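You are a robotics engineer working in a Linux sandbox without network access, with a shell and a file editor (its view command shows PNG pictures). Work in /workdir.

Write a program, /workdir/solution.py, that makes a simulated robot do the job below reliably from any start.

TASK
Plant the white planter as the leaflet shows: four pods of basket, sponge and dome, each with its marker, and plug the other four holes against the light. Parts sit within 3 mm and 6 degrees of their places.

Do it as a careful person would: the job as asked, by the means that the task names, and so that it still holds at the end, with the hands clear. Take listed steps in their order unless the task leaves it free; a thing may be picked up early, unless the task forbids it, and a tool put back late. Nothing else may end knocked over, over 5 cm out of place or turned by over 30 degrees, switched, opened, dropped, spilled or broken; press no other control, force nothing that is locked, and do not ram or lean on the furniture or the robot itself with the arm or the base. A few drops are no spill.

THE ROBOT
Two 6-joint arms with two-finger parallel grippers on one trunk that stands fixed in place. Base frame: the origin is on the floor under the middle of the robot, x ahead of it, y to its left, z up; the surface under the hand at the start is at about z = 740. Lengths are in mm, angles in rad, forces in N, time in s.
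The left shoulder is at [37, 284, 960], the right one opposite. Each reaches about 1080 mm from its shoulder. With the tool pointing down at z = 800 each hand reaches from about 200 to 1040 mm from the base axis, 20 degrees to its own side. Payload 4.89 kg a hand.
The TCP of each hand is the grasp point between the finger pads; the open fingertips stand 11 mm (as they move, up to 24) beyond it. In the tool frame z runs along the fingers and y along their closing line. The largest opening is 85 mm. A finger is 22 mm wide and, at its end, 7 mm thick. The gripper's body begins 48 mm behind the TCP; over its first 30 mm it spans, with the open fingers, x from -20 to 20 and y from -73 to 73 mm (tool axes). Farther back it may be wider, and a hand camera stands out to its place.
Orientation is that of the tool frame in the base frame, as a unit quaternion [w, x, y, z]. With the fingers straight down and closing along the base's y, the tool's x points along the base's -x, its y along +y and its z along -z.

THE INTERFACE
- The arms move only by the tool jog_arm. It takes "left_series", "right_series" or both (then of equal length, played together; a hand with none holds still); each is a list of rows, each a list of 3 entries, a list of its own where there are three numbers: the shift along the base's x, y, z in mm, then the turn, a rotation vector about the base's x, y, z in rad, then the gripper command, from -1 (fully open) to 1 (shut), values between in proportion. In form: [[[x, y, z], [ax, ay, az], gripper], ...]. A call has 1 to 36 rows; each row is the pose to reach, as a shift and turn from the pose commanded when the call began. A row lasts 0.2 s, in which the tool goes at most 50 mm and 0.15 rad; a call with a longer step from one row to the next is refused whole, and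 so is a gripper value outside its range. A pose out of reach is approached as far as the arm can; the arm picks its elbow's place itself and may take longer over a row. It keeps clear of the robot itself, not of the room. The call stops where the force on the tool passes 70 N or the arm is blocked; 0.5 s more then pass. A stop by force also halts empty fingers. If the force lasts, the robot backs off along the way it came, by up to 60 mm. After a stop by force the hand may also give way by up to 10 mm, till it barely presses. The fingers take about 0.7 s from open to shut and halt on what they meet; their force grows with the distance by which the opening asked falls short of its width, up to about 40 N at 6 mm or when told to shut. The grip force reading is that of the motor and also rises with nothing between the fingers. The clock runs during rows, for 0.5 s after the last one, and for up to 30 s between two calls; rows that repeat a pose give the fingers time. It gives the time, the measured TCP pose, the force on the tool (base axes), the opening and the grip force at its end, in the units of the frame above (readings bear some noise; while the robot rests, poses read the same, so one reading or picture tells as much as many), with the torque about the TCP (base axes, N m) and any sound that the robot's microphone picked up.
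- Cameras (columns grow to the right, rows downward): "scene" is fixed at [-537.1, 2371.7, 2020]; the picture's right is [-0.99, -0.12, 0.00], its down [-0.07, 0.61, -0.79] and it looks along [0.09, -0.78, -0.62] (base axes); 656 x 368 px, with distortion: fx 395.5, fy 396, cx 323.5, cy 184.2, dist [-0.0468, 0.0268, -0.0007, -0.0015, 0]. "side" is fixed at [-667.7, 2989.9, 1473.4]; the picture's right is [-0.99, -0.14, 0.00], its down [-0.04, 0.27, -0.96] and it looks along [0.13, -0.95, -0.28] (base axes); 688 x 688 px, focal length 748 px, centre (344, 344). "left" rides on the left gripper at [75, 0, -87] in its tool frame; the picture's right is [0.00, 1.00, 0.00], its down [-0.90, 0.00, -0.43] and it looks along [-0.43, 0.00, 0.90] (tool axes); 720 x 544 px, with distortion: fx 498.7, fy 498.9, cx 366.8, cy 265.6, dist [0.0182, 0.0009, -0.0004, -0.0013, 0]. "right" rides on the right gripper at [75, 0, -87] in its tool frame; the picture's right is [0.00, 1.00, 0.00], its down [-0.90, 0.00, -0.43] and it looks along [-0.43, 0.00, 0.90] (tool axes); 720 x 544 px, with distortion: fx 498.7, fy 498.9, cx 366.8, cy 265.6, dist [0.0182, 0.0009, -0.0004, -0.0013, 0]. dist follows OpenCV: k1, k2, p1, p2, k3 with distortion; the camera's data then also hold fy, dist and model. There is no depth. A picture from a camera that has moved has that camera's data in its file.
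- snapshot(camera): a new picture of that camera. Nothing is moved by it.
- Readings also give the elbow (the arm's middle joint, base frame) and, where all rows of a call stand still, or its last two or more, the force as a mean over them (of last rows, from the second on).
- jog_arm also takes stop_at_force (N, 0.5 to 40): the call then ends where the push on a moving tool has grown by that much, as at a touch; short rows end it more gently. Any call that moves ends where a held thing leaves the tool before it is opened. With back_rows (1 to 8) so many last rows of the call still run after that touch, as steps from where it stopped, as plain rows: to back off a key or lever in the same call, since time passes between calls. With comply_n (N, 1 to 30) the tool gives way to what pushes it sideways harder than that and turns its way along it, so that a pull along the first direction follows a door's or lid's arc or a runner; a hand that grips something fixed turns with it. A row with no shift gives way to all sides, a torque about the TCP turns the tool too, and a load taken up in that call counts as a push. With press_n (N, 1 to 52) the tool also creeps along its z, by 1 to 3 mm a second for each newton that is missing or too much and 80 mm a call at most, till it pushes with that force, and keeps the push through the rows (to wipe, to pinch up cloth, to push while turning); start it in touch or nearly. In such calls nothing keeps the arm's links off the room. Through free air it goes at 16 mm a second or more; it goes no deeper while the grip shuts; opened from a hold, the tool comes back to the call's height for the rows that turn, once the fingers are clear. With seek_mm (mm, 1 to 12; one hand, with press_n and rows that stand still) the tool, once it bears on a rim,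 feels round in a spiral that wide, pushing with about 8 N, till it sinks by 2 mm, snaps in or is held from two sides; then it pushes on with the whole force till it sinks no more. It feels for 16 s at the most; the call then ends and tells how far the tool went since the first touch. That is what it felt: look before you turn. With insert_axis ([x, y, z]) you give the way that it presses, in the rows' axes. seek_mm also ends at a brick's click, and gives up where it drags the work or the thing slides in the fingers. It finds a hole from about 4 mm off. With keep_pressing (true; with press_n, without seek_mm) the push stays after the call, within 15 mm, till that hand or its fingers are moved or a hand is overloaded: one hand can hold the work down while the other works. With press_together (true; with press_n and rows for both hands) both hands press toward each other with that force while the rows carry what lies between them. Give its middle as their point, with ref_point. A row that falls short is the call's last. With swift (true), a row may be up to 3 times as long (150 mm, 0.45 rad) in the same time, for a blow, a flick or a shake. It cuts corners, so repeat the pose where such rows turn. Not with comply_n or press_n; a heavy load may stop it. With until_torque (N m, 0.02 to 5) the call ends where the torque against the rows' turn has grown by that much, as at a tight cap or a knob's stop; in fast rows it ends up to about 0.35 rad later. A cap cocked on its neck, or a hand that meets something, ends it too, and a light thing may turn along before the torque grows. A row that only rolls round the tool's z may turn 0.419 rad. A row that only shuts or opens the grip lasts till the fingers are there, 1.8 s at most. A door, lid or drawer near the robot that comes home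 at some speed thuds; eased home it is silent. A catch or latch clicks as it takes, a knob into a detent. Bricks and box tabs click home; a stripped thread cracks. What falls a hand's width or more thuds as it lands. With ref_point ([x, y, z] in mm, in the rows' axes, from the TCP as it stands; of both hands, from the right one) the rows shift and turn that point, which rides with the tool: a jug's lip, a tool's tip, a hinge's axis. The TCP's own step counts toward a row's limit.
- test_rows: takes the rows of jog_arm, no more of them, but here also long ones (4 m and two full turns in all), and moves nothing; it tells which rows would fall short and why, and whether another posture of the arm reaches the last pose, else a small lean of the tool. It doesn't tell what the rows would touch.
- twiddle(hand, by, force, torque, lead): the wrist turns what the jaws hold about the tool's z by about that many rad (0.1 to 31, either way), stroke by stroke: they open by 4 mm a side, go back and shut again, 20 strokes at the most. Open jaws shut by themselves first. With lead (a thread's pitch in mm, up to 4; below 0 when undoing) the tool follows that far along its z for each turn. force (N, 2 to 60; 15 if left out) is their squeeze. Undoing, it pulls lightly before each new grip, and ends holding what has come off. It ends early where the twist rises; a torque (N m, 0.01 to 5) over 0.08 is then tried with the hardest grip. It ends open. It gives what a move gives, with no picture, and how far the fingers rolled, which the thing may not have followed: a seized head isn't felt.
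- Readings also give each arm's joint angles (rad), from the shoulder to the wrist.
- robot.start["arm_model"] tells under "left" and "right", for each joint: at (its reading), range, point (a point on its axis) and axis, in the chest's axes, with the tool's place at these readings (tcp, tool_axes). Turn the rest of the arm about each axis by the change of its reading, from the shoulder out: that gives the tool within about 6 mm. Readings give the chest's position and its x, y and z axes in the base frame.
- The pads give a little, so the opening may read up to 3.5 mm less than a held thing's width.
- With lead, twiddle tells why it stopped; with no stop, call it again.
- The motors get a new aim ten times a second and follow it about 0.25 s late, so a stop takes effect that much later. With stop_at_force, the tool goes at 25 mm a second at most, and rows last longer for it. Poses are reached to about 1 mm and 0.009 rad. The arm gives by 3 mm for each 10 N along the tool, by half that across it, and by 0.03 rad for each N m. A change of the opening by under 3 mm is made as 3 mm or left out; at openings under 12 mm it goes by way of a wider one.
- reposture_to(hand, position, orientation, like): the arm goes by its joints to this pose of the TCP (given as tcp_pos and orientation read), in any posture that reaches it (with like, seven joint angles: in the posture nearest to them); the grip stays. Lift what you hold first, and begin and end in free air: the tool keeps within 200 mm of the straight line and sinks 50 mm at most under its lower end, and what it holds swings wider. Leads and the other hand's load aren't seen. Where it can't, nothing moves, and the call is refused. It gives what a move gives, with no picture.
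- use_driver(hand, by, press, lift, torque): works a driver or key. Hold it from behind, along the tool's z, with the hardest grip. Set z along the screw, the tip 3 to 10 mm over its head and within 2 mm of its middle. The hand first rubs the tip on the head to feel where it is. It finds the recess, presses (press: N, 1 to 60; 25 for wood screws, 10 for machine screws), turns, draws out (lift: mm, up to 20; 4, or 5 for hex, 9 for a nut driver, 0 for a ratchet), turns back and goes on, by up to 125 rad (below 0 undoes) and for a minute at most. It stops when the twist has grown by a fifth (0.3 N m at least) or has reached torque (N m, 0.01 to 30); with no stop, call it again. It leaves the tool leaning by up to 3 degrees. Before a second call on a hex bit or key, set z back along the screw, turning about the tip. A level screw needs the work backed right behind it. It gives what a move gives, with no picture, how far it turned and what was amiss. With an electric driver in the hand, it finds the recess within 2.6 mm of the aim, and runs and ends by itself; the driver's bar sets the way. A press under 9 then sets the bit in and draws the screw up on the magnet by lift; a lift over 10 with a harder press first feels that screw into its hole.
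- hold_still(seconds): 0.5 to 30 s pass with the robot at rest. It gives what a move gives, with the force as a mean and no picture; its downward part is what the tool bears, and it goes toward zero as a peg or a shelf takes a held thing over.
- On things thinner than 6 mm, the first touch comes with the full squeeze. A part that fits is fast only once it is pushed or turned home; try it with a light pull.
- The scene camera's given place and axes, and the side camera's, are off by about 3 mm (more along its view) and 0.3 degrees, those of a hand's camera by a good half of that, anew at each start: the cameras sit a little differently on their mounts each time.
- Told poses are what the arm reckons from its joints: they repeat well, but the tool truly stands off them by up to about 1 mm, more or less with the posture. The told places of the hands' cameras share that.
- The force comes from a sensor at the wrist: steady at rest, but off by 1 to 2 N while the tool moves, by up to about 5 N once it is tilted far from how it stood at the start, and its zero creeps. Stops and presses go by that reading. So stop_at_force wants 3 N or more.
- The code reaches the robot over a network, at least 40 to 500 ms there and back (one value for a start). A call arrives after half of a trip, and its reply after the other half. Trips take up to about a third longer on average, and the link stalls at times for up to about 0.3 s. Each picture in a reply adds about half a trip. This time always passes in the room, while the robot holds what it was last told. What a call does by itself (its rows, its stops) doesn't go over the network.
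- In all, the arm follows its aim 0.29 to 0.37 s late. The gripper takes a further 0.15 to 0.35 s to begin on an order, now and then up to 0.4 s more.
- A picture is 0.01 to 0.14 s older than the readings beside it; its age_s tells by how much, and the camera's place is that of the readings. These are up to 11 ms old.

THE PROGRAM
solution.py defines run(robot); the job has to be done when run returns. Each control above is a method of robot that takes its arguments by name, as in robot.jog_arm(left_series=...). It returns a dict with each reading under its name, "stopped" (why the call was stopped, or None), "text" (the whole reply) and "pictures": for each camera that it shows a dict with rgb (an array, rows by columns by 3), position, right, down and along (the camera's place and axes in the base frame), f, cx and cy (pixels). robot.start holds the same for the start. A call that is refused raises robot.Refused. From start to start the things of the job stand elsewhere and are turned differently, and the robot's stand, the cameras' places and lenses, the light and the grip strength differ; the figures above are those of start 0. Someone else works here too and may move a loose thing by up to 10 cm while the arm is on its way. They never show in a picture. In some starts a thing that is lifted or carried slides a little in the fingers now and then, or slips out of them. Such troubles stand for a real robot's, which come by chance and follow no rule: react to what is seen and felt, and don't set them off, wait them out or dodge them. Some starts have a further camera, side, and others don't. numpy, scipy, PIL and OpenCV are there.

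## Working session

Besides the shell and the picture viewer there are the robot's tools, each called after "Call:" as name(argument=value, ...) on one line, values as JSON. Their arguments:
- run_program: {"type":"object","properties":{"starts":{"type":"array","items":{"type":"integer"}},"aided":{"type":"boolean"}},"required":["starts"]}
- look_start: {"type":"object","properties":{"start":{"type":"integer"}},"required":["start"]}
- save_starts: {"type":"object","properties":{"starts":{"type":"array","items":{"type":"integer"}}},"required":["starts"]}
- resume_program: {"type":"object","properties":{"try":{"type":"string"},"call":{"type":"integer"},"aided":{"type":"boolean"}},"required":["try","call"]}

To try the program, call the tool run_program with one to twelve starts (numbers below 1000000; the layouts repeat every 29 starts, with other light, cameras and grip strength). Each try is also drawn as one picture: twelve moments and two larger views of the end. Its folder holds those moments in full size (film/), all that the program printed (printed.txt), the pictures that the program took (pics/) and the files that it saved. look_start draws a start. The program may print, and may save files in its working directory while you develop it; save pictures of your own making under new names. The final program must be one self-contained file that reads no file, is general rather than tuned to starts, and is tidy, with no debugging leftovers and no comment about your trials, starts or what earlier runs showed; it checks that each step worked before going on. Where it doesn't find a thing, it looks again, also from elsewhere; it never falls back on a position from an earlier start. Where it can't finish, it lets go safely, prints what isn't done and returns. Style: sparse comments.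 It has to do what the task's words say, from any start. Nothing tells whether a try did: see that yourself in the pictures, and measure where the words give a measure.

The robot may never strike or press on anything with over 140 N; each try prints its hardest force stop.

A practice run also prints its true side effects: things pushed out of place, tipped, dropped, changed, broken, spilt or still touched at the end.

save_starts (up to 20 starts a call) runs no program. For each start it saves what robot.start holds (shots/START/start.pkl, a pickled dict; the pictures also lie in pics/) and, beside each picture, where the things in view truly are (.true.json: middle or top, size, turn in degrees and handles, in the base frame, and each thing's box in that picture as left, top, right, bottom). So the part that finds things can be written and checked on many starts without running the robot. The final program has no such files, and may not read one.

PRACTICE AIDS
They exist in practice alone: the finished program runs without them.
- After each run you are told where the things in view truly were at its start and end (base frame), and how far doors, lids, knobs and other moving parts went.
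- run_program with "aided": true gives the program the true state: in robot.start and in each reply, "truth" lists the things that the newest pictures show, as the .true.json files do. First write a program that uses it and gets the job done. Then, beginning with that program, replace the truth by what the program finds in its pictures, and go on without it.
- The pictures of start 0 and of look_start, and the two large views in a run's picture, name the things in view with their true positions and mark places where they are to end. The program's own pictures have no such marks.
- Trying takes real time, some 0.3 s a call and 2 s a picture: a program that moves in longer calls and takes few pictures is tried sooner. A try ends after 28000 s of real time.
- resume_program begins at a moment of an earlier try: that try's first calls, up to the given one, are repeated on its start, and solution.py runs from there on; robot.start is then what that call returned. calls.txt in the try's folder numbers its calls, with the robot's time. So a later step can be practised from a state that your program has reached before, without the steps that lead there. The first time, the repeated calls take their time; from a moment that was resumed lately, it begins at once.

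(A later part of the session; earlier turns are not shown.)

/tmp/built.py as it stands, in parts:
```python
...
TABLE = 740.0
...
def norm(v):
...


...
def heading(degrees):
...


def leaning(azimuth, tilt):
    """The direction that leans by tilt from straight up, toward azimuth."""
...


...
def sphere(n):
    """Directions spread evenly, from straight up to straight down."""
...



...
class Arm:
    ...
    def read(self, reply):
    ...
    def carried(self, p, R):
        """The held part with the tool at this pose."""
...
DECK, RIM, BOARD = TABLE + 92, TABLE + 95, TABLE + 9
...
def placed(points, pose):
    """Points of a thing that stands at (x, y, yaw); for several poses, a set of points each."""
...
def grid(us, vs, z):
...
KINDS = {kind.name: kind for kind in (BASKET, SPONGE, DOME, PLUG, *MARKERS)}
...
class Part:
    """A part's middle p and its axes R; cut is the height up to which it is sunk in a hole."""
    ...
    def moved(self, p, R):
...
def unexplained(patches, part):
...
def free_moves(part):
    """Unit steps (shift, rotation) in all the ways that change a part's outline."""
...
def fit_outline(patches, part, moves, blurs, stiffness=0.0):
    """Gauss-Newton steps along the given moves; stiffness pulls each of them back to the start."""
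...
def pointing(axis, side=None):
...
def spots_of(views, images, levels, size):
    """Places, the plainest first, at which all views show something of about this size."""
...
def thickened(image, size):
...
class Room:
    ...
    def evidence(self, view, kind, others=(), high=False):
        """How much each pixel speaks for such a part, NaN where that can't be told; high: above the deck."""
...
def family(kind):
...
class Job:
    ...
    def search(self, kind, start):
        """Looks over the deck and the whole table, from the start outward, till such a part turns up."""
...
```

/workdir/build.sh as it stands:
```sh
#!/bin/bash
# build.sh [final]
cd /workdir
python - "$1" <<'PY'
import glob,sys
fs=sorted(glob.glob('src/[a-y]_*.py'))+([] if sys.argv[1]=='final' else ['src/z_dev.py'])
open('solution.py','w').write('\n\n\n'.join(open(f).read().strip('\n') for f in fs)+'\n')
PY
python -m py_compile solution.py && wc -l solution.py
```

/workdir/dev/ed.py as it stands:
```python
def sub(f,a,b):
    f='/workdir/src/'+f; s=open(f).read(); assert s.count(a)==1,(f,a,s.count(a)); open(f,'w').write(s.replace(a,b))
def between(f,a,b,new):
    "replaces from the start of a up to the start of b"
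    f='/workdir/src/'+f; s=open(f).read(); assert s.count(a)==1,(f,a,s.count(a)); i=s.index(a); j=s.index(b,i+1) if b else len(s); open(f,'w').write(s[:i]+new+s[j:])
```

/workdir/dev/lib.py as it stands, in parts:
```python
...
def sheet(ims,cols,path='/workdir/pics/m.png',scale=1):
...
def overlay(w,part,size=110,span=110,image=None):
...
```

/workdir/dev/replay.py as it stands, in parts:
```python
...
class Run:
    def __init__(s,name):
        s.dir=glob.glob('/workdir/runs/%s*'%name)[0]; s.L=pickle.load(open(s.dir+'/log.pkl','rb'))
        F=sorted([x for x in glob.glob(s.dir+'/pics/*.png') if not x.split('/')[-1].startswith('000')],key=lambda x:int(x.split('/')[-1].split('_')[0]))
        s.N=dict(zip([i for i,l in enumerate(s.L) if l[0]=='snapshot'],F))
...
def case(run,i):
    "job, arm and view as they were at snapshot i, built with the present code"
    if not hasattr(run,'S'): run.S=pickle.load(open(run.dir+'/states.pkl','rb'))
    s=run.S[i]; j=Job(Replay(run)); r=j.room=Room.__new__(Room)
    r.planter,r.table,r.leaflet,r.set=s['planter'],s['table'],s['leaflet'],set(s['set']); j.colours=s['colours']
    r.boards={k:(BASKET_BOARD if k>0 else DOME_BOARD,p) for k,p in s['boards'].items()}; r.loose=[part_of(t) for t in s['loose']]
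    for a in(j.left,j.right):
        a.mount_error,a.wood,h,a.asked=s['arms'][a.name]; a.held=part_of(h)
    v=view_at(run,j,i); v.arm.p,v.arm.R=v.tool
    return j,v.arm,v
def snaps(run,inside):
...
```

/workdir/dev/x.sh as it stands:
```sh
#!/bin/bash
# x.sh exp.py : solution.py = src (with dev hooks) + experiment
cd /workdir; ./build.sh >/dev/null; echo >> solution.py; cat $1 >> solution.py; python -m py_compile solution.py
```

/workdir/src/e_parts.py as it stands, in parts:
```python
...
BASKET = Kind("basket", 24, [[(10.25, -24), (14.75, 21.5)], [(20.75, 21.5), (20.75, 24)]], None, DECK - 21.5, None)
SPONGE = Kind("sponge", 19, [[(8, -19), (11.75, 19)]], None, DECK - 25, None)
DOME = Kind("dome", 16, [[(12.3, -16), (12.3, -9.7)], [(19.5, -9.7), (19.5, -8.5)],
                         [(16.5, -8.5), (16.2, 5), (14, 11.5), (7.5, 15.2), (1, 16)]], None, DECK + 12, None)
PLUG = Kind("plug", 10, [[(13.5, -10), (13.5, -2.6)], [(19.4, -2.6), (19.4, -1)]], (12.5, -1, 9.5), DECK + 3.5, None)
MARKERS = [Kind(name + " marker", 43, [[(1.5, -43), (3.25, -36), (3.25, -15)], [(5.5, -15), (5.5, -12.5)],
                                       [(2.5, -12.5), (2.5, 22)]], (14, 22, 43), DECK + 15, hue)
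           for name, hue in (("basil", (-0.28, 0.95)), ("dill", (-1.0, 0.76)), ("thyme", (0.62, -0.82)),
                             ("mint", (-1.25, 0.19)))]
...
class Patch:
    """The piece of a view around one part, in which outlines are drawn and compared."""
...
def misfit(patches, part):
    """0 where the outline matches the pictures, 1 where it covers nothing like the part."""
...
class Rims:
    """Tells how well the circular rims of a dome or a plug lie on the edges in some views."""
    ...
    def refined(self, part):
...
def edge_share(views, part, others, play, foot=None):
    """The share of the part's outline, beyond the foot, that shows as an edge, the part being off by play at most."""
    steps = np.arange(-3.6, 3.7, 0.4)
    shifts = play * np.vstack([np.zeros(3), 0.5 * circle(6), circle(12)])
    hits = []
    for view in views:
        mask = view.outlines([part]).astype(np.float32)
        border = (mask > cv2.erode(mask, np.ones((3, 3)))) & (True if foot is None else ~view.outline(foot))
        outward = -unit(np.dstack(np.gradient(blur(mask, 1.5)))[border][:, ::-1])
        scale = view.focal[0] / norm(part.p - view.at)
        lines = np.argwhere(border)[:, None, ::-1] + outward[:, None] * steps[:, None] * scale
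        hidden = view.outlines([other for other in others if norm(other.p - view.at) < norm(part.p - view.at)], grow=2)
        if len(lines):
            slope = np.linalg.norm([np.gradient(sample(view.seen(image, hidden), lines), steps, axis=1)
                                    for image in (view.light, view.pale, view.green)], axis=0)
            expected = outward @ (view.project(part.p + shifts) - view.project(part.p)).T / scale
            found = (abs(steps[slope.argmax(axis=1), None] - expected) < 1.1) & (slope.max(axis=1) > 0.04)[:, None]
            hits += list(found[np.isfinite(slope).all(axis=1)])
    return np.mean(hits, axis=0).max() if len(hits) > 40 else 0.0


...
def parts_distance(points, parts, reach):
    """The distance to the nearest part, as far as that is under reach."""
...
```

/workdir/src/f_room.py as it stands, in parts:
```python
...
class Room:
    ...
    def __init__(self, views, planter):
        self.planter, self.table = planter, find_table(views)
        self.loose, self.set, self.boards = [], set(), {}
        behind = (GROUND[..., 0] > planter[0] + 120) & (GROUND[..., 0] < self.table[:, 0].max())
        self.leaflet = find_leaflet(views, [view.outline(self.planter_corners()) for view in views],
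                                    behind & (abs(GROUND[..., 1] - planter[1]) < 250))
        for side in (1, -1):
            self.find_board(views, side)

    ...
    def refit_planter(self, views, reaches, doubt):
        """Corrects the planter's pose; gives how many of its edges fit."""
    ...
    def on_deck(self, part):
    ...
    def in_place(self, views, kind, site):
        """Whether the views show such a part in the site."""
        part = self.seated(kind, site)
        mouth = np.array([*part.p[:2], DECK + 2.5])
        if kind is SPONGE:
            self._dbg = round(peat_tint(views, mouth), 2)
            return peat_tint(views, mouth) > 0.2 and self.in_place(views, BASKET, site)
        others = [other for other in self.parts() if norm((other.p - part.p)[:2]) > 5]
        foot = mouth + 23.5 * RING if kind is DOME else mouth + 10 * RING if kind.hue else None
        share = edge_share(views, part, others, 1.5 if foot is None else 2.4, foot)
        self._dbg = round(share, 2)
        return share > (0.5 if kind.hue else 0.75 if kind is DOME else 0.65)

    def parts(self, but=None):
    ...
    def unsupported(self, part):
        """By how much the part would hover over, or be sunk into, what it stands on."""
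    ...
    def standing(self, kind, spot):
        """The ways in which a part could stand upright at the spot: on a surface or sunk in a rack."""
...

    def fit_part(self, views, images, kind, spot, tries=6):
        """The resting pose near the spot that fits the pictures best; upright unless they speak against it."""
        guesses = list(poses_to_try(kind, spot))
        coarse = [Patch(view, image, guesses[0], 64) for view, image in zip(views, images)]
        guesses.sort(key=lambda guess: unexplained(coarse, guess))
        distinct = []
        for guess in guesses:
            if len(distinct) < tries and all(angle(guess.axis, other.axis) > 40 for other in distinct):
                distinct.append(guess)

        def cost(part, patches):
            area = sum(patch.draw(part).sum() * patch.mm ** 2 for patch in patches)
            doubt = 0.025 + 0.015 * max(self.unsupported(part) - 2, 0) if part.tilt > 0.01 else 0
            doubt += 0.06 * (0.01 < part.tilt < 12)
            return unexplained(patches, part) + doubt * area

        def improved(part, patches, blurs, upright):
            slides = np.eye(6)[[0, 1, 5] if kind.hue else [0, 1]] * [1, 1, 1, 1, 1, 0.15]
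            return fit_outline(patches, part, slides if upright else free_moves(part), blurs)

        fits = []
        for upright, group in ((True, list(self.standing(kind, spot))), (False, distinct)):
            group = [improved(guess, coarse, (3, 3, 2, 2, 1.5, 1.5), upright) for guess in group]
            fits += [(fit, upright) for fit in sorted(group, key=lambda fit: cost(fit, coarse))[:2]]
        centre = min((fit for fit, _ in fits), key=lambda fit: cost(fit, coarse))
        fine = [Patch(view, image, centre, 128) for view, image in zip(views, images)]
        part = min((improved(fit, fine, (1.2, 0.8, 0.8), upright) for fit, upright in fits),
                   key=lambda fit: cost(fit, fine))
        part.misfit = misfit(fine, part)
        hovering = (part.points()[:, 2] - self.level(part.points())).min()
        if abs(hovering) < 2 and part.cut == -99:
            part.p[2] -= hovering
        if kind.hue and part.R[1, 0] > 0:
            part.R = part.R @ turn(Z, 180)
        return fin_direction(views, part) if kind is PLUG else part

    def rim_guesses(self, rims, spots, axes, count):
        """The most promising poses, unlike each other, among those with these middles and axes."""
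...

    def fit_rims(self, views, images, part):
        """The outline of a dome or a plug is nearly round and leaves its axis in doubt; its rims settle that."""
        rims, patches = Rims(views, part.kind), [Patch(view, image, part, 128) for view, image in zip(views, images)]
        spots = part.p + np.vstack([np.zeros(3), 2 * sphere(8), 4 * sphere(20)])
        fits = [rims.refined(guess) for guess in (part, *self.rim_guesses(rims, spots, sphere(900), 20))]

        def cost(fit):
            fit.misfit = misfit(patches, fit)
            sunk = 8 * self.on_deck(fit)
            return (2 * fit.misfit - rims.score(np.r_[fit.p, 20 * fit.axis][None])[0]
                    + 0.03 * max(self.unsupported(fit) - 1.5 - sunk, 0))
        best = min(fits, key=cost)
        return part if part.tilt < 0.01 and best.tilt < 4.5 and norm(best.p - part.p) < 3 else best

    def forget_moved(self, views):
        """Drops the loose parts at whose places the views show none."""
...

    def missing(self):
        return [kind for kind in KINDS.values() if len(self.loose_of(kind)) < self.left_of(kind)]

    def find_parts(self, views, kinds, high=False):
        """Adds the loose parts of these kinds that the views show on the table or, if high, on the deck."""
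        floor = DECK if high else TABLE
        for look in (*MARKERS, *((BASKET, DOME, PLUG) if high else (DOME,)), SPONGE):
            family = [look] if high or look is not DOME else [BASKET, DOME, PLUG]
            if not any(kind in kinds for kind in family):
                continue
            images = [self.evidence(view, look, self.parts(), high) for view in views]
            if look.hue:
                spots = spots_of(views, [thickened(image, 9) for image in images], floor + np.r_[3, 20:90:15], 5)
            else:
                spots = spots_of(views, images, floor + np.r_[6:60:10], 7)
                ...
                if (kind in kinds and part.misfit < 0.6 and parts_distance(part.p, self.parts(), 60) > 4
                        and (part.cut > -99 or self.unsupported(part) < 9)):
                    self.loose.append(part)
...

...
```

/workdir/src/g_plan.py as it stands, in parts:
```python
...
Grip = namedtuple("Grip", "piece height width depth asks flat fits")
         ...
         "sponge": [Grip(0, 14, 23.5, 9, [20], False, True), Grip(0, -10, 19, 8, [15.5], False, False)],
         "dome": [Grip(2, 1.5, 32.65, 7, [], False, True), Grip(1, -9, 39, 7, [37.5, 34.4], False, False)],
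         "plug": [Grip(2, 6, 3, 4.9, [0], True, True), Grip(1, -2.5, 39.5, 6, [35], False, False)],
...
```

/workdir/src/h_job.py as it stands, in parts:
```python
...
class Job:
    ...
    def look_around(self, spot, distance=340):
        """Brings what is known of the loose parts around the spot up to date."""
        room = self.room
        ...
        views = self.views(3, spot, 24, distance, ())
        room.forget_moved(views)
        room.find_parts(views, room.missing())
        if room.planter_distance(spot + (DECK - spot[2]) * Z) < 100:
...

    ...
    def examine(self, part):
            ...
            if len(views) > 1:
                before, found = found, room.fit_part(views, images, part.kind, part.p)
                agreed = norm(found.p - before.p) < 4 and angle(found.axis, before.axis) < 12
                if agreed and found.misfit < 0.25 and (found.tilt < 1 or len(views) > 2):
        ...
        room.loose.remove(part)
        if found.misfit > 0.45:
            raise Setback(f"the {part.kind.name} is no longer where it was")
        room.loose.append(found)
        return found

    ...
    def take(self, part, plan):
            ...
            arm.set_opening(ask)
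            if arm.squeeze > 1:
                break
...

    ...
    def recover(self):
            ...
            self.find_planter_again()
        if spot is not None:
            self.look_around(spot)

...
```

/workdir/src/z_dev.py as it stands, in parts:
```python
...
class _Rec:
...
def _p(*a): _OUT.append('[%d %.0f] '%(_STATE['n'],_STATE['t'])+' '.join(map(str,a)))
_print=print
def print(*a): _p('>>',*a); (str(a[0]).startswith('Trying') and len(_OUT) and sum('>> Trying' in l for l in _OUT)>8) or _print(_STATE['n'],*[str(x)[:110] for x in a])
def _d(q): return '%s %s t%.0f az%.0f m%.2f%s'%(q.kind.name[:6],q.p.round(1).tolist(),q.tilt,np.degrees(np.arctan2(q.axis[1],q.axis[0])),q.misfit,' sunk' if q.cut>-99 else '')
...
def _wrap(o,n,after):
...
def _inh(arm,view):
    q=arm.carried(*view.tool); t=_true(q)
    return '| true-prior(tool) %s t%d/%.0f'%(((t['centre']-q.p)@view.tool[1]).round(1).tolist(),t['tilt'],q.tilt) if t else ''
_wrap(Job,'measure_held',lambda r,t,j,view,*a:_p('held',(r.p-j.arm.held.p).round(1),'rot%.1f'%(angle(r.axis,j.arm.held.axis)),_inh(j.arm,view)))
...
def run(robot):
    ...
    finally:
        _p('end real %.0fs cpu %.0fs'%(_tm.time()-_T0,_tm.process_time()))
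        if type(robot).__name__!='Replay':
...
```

```bash
cd /workdir/dev && python - <<'EOF'
from ed import *
sub('g_plan.py','Grip(1, -9, 39, 7, [37.5, 34.4], False, False)','Grip(1, -9, 39, 7, [37.4, 44, 36.6, 44, 35.8], False, False)')
sub('h_job.py','if arm.squeeze > 1:','if arm.squeeze > 0.55:')
sub('h_job.py','''                before, found = found, room.fit_part(views, images, part.kind, part.p)
''','''                before, found = found, room.fit_closely(views, images, part)
''')
sub('h_job.py','''        if found.misfit > 0.45:
''','''        if found.misfit > 0.45:
            room.decoys.append(part)
''')
sub('h_job.py','''        """Brings what is known of the loose parts around the spot up to date."""''','''        """Looks for missing parts around the spot."""''')
sub('h_job.py','''        room.forget_moved(views)
''','')
sub('h_job.py','''        if spot is not None:
            self.look_around(spot)''','''        if spot is not None and self.room.missing():
            self.look_around(spot)''')
sub('f_room.py','self.loose, self.set, self.boards = [], set(), {}','self.loose, self.set, self.decoys, self.boards = [], set(), [], {}')
between('f_room.py','    def fit_rims(self','    def missing(self)','''    def fit_rims(self, rims, patches, guesses):
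        """The outline of a dome or a plug is nearly round and leaves its axis in doubt; its rims settle that."""
        def cost(fit):
            score = rims.score(np.r_[fit.p, 20 * fit.axis][None])[0]
            fit.misfit = misfit(patches, fit) if patches else 0.9 - score
            return 2 * fit.misfit - score + 0.03 * max(self.unsupported(fit) - 1.5 - 8 * self.on_deck(fit), 0)
        return min((rims.refined(guess) for guess in guesses), key=cost)

    def fit_closely(self, views, images, part):
        """The pose of a part that the views show from near by."""
        kind, unseen = part.kind, part.kind is PLUG and self.on_deck(part)
        if not unseen:
            part = self.fit_part(views, images, kind, part.p)
        if kind not in (DOME, PLUG):
            return part
        rims = Rims(views, kind)
        patches = [] if unseen else [Patch(view, image, part, 128) for view, image in zip(views, images)]
        spots = part.p + np.vstack([np.zeros(3), 2 * sphere(8), 4 * sphere(20)])
        best = self.fit_rims(rims, patches, [part, *self.rim_guesses(rims, spots, sphere(900), 20)])
        return part if patches and part.tilt < 0.01 and best.tilt < 4.5 and norm(best.p - part.p) < 3 else best

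    def find_plug_on_deck(self, views):
        """A plug is of the deck's colour; only its rim gives it away."""
        rims = Rims(views, PLUG)
        spots = np.vstack([grid(np.arange(-148, 149, 3.5), np.arange(-66, 67, 3.5), DECK + z) for z in (5, 9, 13)])
        spots = placed(spots, self.planter)
        spots = spots[parts_distance(spots, self.parts(), 30) > 9]
        axes = np.vstack([Z, sphere(120)[1:24]])
        plug = self.fit_rims(rims, [], self.rim_guesses(rims, spots, axes, 16))
        if plug.misfit < 0.45 and not self.refuted(plug):
            self.loose.append(plug)

    def refuted(self, part):
        """Whether close looks have twice shown that what seemed such a part here is none."""
        return sum(decoy.kind is part.kind and norm(decoy.p - part.p) < 25 for decoy in self.decoys) > 1

''')
sub('f_room.py','''        for look in (*MARKERS, *((BASKET, DOME, PLUG) if high else (DOME,)), SPONGE):''','''        if high and PLUG in kinds:
            self.find_plug_on_deck(views)
        for look in (*MARKERS, *[BASKET] * high, DOME, SPONGE):''')
sub('f_room.py','''                        and (part.cut > -99 or self.unsupported(part) < 9)):''','''                        and (part.cut > -99 or self.unsupported(part) < 9) and not self.refuted(part)):''')
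sub('e_parts.py','''            found = (abs(steps[slope.argmax(axis=1), None] - expected) < 1.1) & (slope.max(axis=1) > 0.04)[:, None]
''','''            peaks = (slope >= ndimage.maximum_filter1d(slope, 7)) & (slope > np.maximum(0.04, 0.3 * slope.max(1)[:, None]))
            found = (peaks[..., None] & (abs(steps[:, None] - expected[:, None]) < 1.0)).any(axis=1)
''')
sub('../dev/replay.py',"j.colours=s['colours']","j.colours=s['colours']; r.decoys=[]")
EOF
cat t18.py; cat > t26.py <<'EOF'
from replay import *
run=Run('026_start119')
for g in ([485,487,489],[491,493,495],[497,499,501],[632,634,636],[744,746,748]):
    V=[]
    for i in g:
        i=max(k for k in run.N if k<=i); j,arm,v=case(run,i); V.append(v)
    r=j.room; r.loose=[q for q in r.loose if q.kind is MARKERS[2]]
    t=time.time(); r.find_parts(V,r.missing())
    print(g,[(q.kind.name,q.p.round().tolist(),round(q.tilt),round(q.misfit,2)) for q in r.loose],'%.1f'%(time.time()-t))
EOF
python t26.py
```

```text
from replay import *
for name in sys.argv[1:]:
    run=Run(name); I=snaps(run,'inspect')
    for st,(a,b) in enumerate(zip(I[::2],I[1::2])):
        j,arm,v=case(run,a); j,arm,w=case(run,b); V=[v,w]; room=j.room
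        print(room.refit_planter(V,(4,2.5,2),1),end=' ')
        if st<2: print('tint',[round(peat_tint(V,room.seated(BASKET,s).p*[1,1,0]+834.5*Z),2) for s in j.colours.values()],end=' ')
        out=[]
        for n,site in sorted(room.set):
            if family(KINDS[n]) in [['basket'],['sponge'],['dome'],['plug'],['marker','dome','plug']][st]: out.append((n[:4],bool(room.in_place(V,KINDS[n],site)),float(room._dbg)))
        print(out)
[485, 487, 489] [('thyme marker', [746.0, -384.0, 794.0], 0, 0.0), ('mint marker', [817.0, -385.0, 794.0], 0, np.float64(0.16))] 2.5
[491, 493, 495] [('thyme marker', [746.0, -384.0, 794.0], 0, 0.0), ('mint marker', [818.0, -385.0, 794.0], 0, np.float64(0.25))] 1.3
[497, 499, 501] [('thyme marker', [746.0, -384.0, 794.0], 0, 0.0), ('dill marker', [617.0, -312.0, 753.0], 86, np.float64(0.34)), ('mint marker', [817.0, -385.0, 794.0], 0, np.float64(0.21))] 1.6
[632, 634, 636] [] 0.2
[744, 746, 748] [] 0.2
```

```bash
cd /workdir/dev && cat > t26.py <<'EOF'
from replay import *
run=Run('026_start119'); ims=[]
for g in ([485,487,489],[491,493,495]):
    V=[]
    for i in g:
        i=max(k for k in run.N if k<=i); j,arm,v=case(run,i); V.append(v)
    r=j.room; r.loose=[q for q in r.loose if q.kind is MARKERS[2]]
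    K=MARKERS[1]; I=[r.evidence(v,K,r.parts()) for v in V]
    S=spots_of(V,[thickened(im,9) for im in I],TABLE+np.r_[3,20:90:15],5); print(S)
    for s in S[:3]:
        f=r.fit_part(V,I,K,s,tries=4); print(f.p.round(),round(f.tilt),round(f.misfit,2),r.unsupported(f))
    f=r.fit_part(V,I,K,S[0],tries=4)
    for v,im in zip(V,I): ims+=[overlay(v,f,230,170),overlay(v,f,230,170,im)]
sheet(ims,6)
EOF
python t26.py
```

```text
[array([ 624., -316.,  760.]), array([ 592., -300.,  743.]), array([ 824., -388.,  775.])]
[ 611. -307.  755.] 99 0.69 13.829118283039406
[ 589. -293.  728.] 6 0.86 63.503899107325765
[ 822. -377.  788.] 143 0.99 0
[array([ 596., -296.,  743.]), array([ 624., -316.,  760.])]
[ 615. -310.  752.] 107 0.44 18.16391183195435
[ 612. -307.  748.] 62 0.64 22.96444132317731
```

View /workdir/pics/m.png

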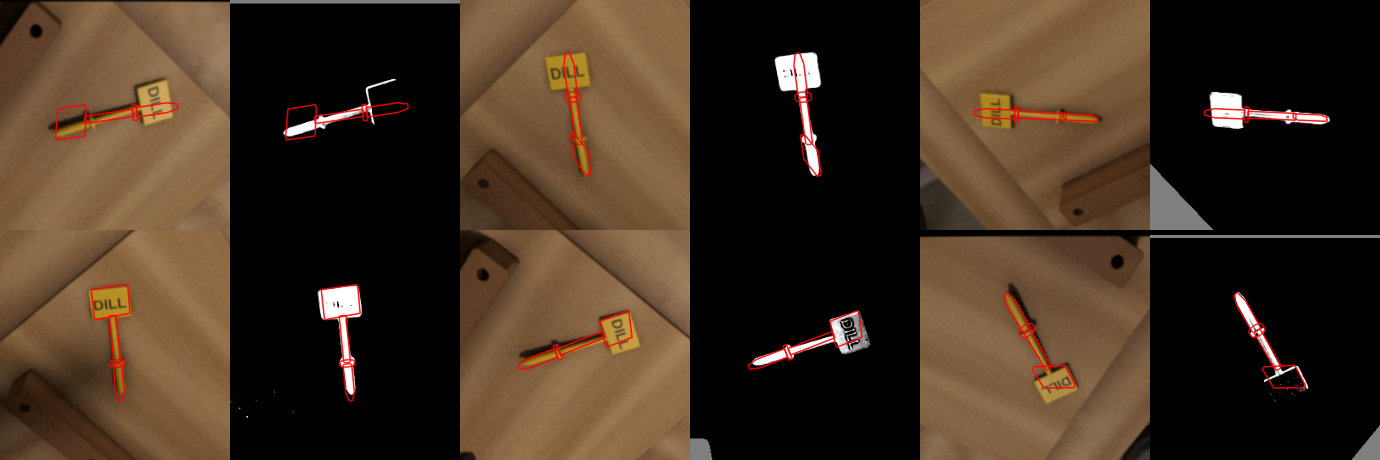

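```bash
cd /workdir/dev && python - <<'EOF'
from ed import *
sub('f_room.py','''    def fit_part(self, views, images, kind, spot, tries=6):''','''    def lying(self, kind, spot):
        """The ways in which a marker could lie flat across the spot."""
        model, levels = Part(kind, spot, np.eye(3)), {float(self.level(spot, margin)) for margin in (-6, 6)}
        for level, azimuth, along in itertools.product(levels, range(0, 360, 12), (-30, -10, 10, 30)):
            axis = leaning(azimuth, 94)
            yield model.moved(np.r_[(spot - along * axis)[:2], level + 4.8], pointing(axis, heading(azimuth + 90)))

    def fit_part(self, views, images, kind, spot, tries=6):''')
sub('f_room.py','''                distinct.append(guess)

''','''                distinct.append(guess)
        flat = sorted(self.lying(kind, spot), key=lambda guess: unexplained(coarse, guess))[:4] if kind.hue else []

''')
between('f_room.py','        def improved(part, patches','        part.misfit = misfit(fine','''        def improved(part, patches, blurs, resting):
            slides = np.eye(6)[[0, 1, 5] if kind.hue else [0, 1]] * [1, 1, 1, 1, 1, 0.15 if part.tilt < 45 else 0.03]
            return fit_outline(patches, part, slides if resting else free_moves(part), blurs)

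        fits = []
        for resting, group in ((True, list(self.standing(kind, spot)) + flat), (False, distinct + flat[:1])):
            group = [improved(guess, coarse, (3, 3, 2, 2, 1.5, 1.5), resting) for guess in group]
            fits += [(fit, resting) for fit in sorted(group, key=lambda fit: cost(fit, coarse))[:2]]
        centre = min((fit for fit, _ in fits), key=lambda fit: cost(fit, coarse))
        fine = [Patch(view, image, centre, 128) for view, image in zip(views, images)]
        part = min((improved(fit, fine, (1.2, 0.8, 0.8), resting) for fit, resting in fits),
                   key=lambda fit: cost(fit, fine))
''')
sub('f_room.py','''            doubt += 0.06 * (0.01 < part.tilt < 12)
''','''            doubt += 0.06 * (0.01 < part.tilt < 12) - 0.06 * (abs(part.tilt - 94) < 0.01)
''')
EOF
python t26.py; cat > t18.py <<'EOF'
from replay import *
for name in sys.argv[1:]:
    run=Run(name); I=[i for i in snaps(run,'inspect') if 'views' not in run.S[i]['stack']]
    for st,(a,b) in enumerate(zip(I[::2],I[1::2])):
        j,arm,v=case(run,a); j,arm,w=case(run,b); V=[v,w]; room=j.room
        room.refit_planter(V,(4,2.5,2),1)
        out=[]; pl=room.planter.copy()
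        for n,site in sorted(room.set):
            if st<5 and family(KINDS[n]) in [['basket'],[],['dome'],['plug'],['marker','dome','plug']][st]:
                room.in_place(V,KINDS[n],site); a=room._dbg; b=[]
                for d in([5,0,0],[0,5,0],[-5,0,0],[0,-5,0]):
                    room.planter=pl+d; room.in_place(V,KINDS[n],site); b.append(room._dbg)
                room.planter=pl
                out.append('%s %.2f/%.2f'%(n[:4],a,max(b)))
        print(' '.join(out))
EOF
python t18.py 026_start104 026_start119 022_start0
```

```text
[array([ 624., -316.,  760.]), array([ 592., -300.,  743.]), array([ 824., -388.,  775.])]
[ 614. -309.  754.] 94 0.3 -0.0
[ 614. -309.  754.] 94 0.3 -0.0
[ 818. -376.  789.] 142 1.0 8.537166047957271
[array([ 596., -296.,  743.]), array([ 624., -316.,  760.])]
[ 614. -309.  754.] 94 0.35 -0.0
[ 614. -309.  754.] 94 0.35 -0.0
bask 0.89/0.32 bask 0.92/0.28 bask 0.94/0.27 bask 0.96/0.32

dome 0.83/0.62 dome 0.97/0.58 dome 0.84/0.43 dome 0.85/0.53
plug 0.83/0.37 plug 0.85/0.28 plug 0.85/0.35 plug 0.88/0.30
basi 0.83/0.58 dill 0.70/0.55 dome 0.85/0.64 dome 0.87/0.80 dome 0.93/0.40 dome 0.84/0.52 mint 0.70/0.56 plug 0.81/0.39 plug 0.82/0.37 plug 0.82/0.38 plug 0.89/0.35 thym 0.92/0.54
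bask 0.95/0.30 bask 0.96/0.30 bask 0.95/0.27 bask 0.90/0.27

dome 0.85/0.59 dome 0.88/0.58 dome 0.98/0.46 dome 0.92/0.55
plug 0.81/0.43 plug 0.82/0.38 plug 0.77/0.44 plug 0.76/0.34
basi 0.81/0.54 dill 0.79/0.58 dome 0.87/0.67 dome 0.94/0.52 dome 0.99/0.49 dome 0.95/0.48 plug 0.80/0.42 plug 0.84/0.37 plug 0.79/0.42 plug 0.75/0.34 thym 0.86/0.59
bask 0.84/0.35 bask 0.90/0.30 bask 0.90/0.27 bask 0.91/0.34

dome 0.86/0.71 dome 1.00/0.54 dome 0.83/0.57 dome 0.93/0.52
plug 0.75/0.40 plug 0.81/0.41 plug 0.84/0.33 plug 0.77/0.41
basi 0.85/0.69 dill 0.81/0.61 dome 0.93/0.77 dome 0.96/0.51 dome 0.73/0.56 dome 0.88/0.49 mint 0.82/0.58 plug 0.74/0.42 plug 0.82/0.38 plug 0.84/0.35 plug 0.76/0.44 thym 0.89/0.56
```

View /workdir/pics/m.png

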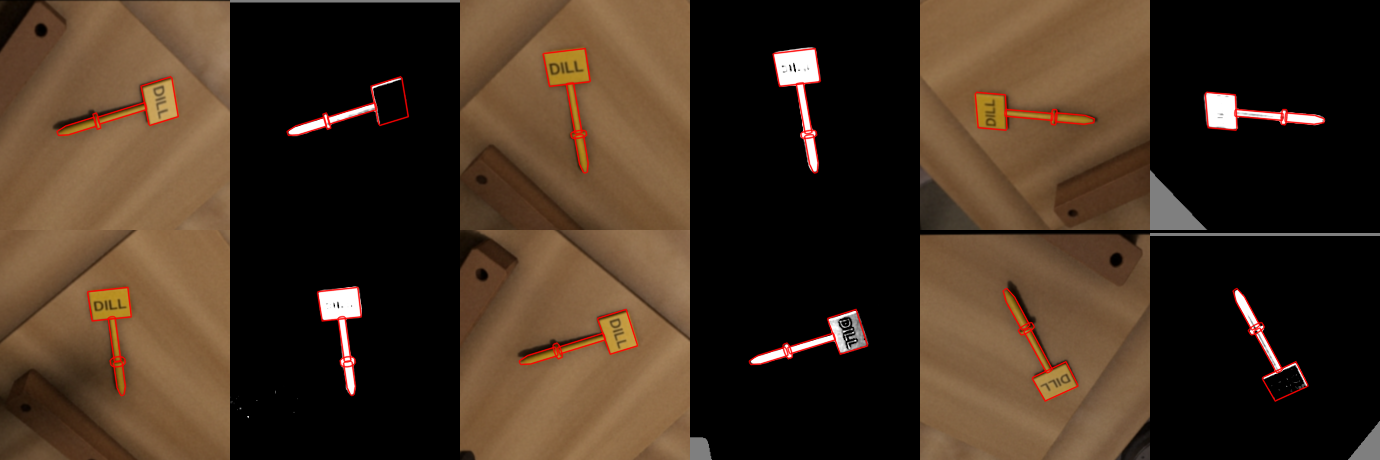

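```bash
cd /workdir/dev && python - <<'EOF'
from ed import *
sub('f_room.py','(0.5 if kind.hue else 0.75 if kind is DOME else 0.65)','(0.78 if kind is DOME else 0.68)')
EOF
cat > e_chaos.py <<'EOF'
_CH={'mode':None,'seen':{},'rng':None}
def _arm_drop(r,t,j,part,plan):
    if _CH['rng'] is None: _CH['rng']=np.random.default_rng(int(abs(j.room.planter[0]*1000))%99991)
    f=family(part.kind); n=_CH['seen'].get(f,0); g=_CH['rng']; _CH['mode']=None
    if n<_MAXN.get(f,0) and g.random()<_P:
        _CH['mode']='deck' if g.random()<_DECK else 'table'; _CH['fam']=f
_wrap(Job,'take',_arm_drop)
_ga=_Rec.__getattr__
def _ga2(s,n):
    g=_ga(s,n)
    if n!='jog_arm': return g
    def h(**k):
        j=_STATE['job']; arm=j and j.arm
        if not(_CH['mode'] and arm.held is not None and len(k)==1): return g(**k)
        key=list(k)[0]; rows=k[key]; rng=_CH['rng']
        P=np.array([arm.carried(arm.p+r[0],Rotation.from_rotvec(r[1]).as_matrix()@arm.R).p for r in rows])
        over=j.room.level(P,-5)==DECK
        ok=np.flatnonzero(over if _CH['mode']=='deck' else ~over)
        if len(rows)<4 or not len(ok) or (_CH['mode']=='table' and rng.random()<.4): return g(**k)
        i=max(int(rng.choice(ok))-1,0); _CH['mode']=None; _CH['seen'][_CH['fam']]=_CH['seen'].get(_CH['fam'],0)+1
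        wide=float(np.clip(1-(arm.opening+14)/42.5,-1,1)); last=min(i+2,len(rows)-1)
        new=[list(r) for r in rows[:last+1]]+[list(rows[last])]*3
        new=[[r[0],r[1],wide if m>=i else r[2]] for m,r in enumerate(new)][:36]
        _p('CHAOS drop',arm.held.kind.name,P[last].round())
        g(**{key:new}); o=g(**{key:[[[0,0,0],[0,0,0],rows[0][2]]]*2}); o=dict(o); o['stopped']='the held thing left the tool'; return o
    return h
_Rec.__getattr__=_ga2
_P=.6; _DECK=.55; _MAXN=dict(basket=2,sponge=2,dome=2,plug=2,marker=2)
EOF
cat > sum.py <<'EOF'
import sys,glob,re
# sum.py RUN : the log without the routine lines
for d in sorted(glob.glob('/workdir/runs/%s*'%sys.argv[1])):
    print('==',d.split('/')[-1]); L=open(d+'/dev.txt').read().split('\n'); keep=set()
    for i,l in enumerate(L):
        odd=any(w in l for w in('>>','CHAOS','heard','Traceback','Error','File ','look_around','end real','False','sank','search'))
        if 'examine' in l:
            m=re.search(r' t(\d+) az.* m([\d.]+)',l); t=re.search(r'true d\[(.*?)\] t(\d+)',l)
            odd=float(m[2])>.3 or int(m[1])>0 and '-t' in sys.argv or t and (max(abs(float(x)) for x in t[1].split(','))>2.5 or abs(int(t[2])-int(m[1]))>5)
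        if 'held [' in l and 'true-prior' in l:
            a=[float(x) for x in re.search(r'held \[(.*?)\]',l)[1].split()]; b=[float(x) for x in re.search(r'tool\) \[(.*?)\]',l)[1].split(',')]
            odd=max(abs(x-y) for x,y in zip(a,b))>2.5
        if odd: keep.add(i)
        if '>> Trying' in l and 'slipped' not in l: keep.update([i-1,i-2])
    for i in sorted(keep):
        l=L[i]
        if 'look_around' in l: l=re.sub(r' (basi|dill|thym|mint|plug|dome|spon|bask)\(\d+,-?\d+ t0 m0.[0-2]\d\)',r' \1',l)
        print(l[:175])
EOF
cd ..; dev/x.sh dev/e_chaos.py; python dev/sum.py 026_start104 | head -8
```

```text
== 026_start104
[81 184] examine basket [757.5, 187.7, 758.2] t79 az-87 m0.12  | true d[-0.5, 0.7, 3.2] t77 y-145
[320 730] examine dome [566.8, 1.7, 755.3] t100 az-98 m0.18  | true d[0.8, -4.3, -1.7] t110 y174
[320 730] plan c13.1 w32.65 open32 tool tilt 10 lean 90 twist -66 site None 0.1s
[326 743]    stopped: stopped in row 7 (left hand): the force on the tool changed by as much
[326 743] >> Trying again: the fingers met something on the way to the dome
[334 756] look_around left [564.   0. 760.] 5s basi dill(666,-389 t0 m0.30) thym mint plug plug plug plug dome(566,1 t99 m0.18)
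[338 767] examine dome [565.6, 7.5, 757.6] t51 az62 m0.13  | true d[2.6, -0.5, 0.6] t110 y-169
```

Call:
run_program(starts=[105,107], aided=true)

```text
start 105: the program ran to its end; ended at 4695 s after 1959 calls; force stops 0; side effects: none; picture: runs/028_start105/film.png
truly, at the start (base frame, mm): white planter middle [605.0, 5.0, 787.0], turned -87.0 degrees; pod basket middle [501.0, 251.0, 773.0], turned -90.0 degrees; sown peat sponge middle [460.0, 332.0, 768.0], turned 166.0 degrees; pod dome middle [467.0, -176.0, 756.0], turned -19.0 degrees; hole plug middle [448.0, -334.0, 755.0], turned 50.0 degrees; basil marker middle [501.0, -384.0, 794.0], turned -90.0 degrees; pod basket middle [563.0, 192.0, 764.0], turned -87.0 degrees; sown peat sponge middle [584.0, 358.0, 768.0], turned 55.0 degrees; pod dome middle [563.0, -205.0, 765.0], turned 128.0 degrees; hole plug middle [573.0, -317.0, 759.0], turned -65.0 degrees; dill marker middle [573.0, -384.0, 794.0], turned -90.0 degrees; pod basket middle [645.0, 251.0, 773.0], turned -90.0 degrees; sown peat sponge middle [655.0, 386.0, 750.0], turned 174.0 degrees; pod dome middle [640.0, -189.0, 759.0], turned 101.0 degrees; hole plug middle [645.0, -317.0, 759.0], turned -40.0 degrees; thyme marker middle [645.0, -384.0, 794.0], turned -90.0 degrees
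truly, at the end (base frame, mm): white planter middle [605.0, 5.0, 787.0], turned -87.0 degrees; pod basket middle [568.0, 122.0, 810.0], turned -101.0 degrees; sown peat sponge middle [567.0, 122.0, 807.0], turned 151.0 degrees; pod dome middle [493.0, -253.0, 765.0], turned -78.0 degrees; hole plug middle [718.0, -275.0, 759.0], turned 0.0 degrees; basil marker middle [570.0, 92.0, 847.0], turned -88.0 degrees; pod basket middle [575.0, -21.0, 819.0], turned -41.0 degrees; sown peat sponge middle [592.0, 500.0, 759.0], turned 2.0 degrees; pod dome middle [406.0, -144.0, 756.0], turned 179.0 degrees; hole plug middle [631.0, 125.0, 835.0], turned 93.0 degrees; dill marker middle [636.0, 23.0, 847.0], turned -87.0 degrees; pod basket middle [635.0, 54.0, 810.0], turned -169.0 degrees; sown peat sponge middle [667.0, 400.0, 759.0], turned 70.0 degrees; pod dome middle [640.0, -189.0, 759.0], turned 102.0 degrees; hole plug middle [684.0, -164.0, 749.0], turned 116.0 degrees; thyme marker middle [576.0, -52.0, 847.0], turned -88.0 degrees
71 Trying again: the basket slipped out of the fingers
97 Trying again: the basket slipped out of the fingers
520 Trying again: the sponge slipped out of the fingers
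542 Trying again: the sponge slipped out of the fingers
581 Trying again: the sponge did not go into its hole
627 Trying again: the sponge did not go into its hole
693 Trying again: the sponge did not go into its hole
697 Trying again: there is no free way for the arm
1959 Not done: the basket at hole 8
1959 Not done: the sponge at hole 4
1959 Not done: the sponge at hole 5
1959 Not done: the sponge at hole 8
1959 Not done: the dome at hole 1
1959 Not done: the dome at hole 4
1959 Not done: the dome at hole 5
1959 Not done: the dome at hole 8
1959 Not done: the plug at hole 3
1959 Not done: the plug at hole 6
1959 Not done: the plug at hole 7

start 107: the program ran to its end; ended at 5054 s after 2218 calls; force stops 3, the hardest at 70 N; side effects: none; picture: runs/028_start107/film.png
truly, at the start (base frame, mm): white planter middle [501.0, -23.0, 787.0], turned -31.0 degrees; pod basket middle [335.0, 196.0, 755.0], turned 128.0 degrees; sown peat sponge middle [371.0, 272.0, 768.0], turned -13.0 degrees; pod dome middle [391.0, -314.0, 765.0], turned -86.0 degrees; pod basket middle [473.0, 201.0, 773.0], turned -90.0 degrees; sown peat sponge middle [473.0, 276.0, 768.0], turned -90.0 degrees; pod dome middle [452.0, -281.0, 765.0], turned -153.0 degrees; pod basket middle [545.0, 201.0, 773.0], turned -90.0 degrees; sown peat sponge middle [545.0, 276.0, 768.0], turned -90.0 degrees; pod dome middle [530.0, -274.0, 765.0], turned -77.0 degrees; hole plug middle [535.0, -365.0, 759.0], turned -39.0 degrees; thyme marker middle [537.0, -432.0, 794.0], turned -89.0 degrees; pod basket middle [617.0, 201.0, 773.0], turned -90.0 degrees; sown peat sponge middle [617.0, 276.0, 768.0], turned -90.0 degrees; pod dome middle [595.0, -237.0, 760.0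], turned -74.0 degrees; hole plug middle [607.0, -363.0, 759.0], turned -14.0 degrees
truly, at the end (base frame, mm): white planter middle [501.0, -24.0, 787.0], turned -31.0 degrees; pod basket middle [477.0, 28.0, 810.0], turned -53.0 degrees; sown peat sponge middle [477.0, 28.0, 807.0], turned -63.0 degrees; hole plug middle [568.0, -101.0, 835.0], turned 148.0 degrees; pod basket middle [371.0, 29.0, 847.0], turned -72.0 degrees; sown peat sponge middle [473.0, 276.0, 768.0], turned -90.0 degrees; pod dome middle [478.0, 28.0, 844.0], turned -126.0 degrees; hole plug middle [518.0, -270.0, 759.0], turned 114.0 degrees; pod basket middle [621.0, 124.0, 755.0], turned -34.0 degrees; sown peat sponge middle [545.0, 276.0, 768.0], turned -90.0 degrees; pod dome middle [573.0, -290.0, 765.0], turned -90.0 degrees; hole plug middle [538.0, -9.0, 835.0], turned -31.0 degrees; pod basket middle [399.0, 400.0, 764.0], turned -152.0 degrees; sown peat sponge middle [617.0, 276.0, 768.0], turned -90.0 degrees; pod dome middle [595.0, -237.0, 760.0], turned -74.0 degrees; hole plug middle [415.0, 65.0, 835.0], turned -31.0 degrees
52 Trying again: the basket slipped out of the fingers
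68 Trying again: the basket is no longer where it was
84 Trying again: the basket is no longer where it was
104 Trying again: the basket slipped out of the fingers
143 Trying again: the basket did not go into its hole
190 Trying again: the basket did not go into its hole
275 Trying again: the fingers met something on the way to the basket
317 Trying again: the basket did not go into its hole
2218 Not done: the basket at hole 1
2218 Not done: the basket at hole 5
2218 Not done: the basket at hole 8
2218 Not done: the sponge at hole 1
2218 Not done: the sponge at hole 5
2218 Not done: the sponge at hole 8
2218 Not done: the dome at hole 1
2218 Not done: the dome at hole 5
2218 Not done: the dome at hole 8
2218 Not done: the plug at hole 3
2218 Not done: the mint marker at hole 8
```

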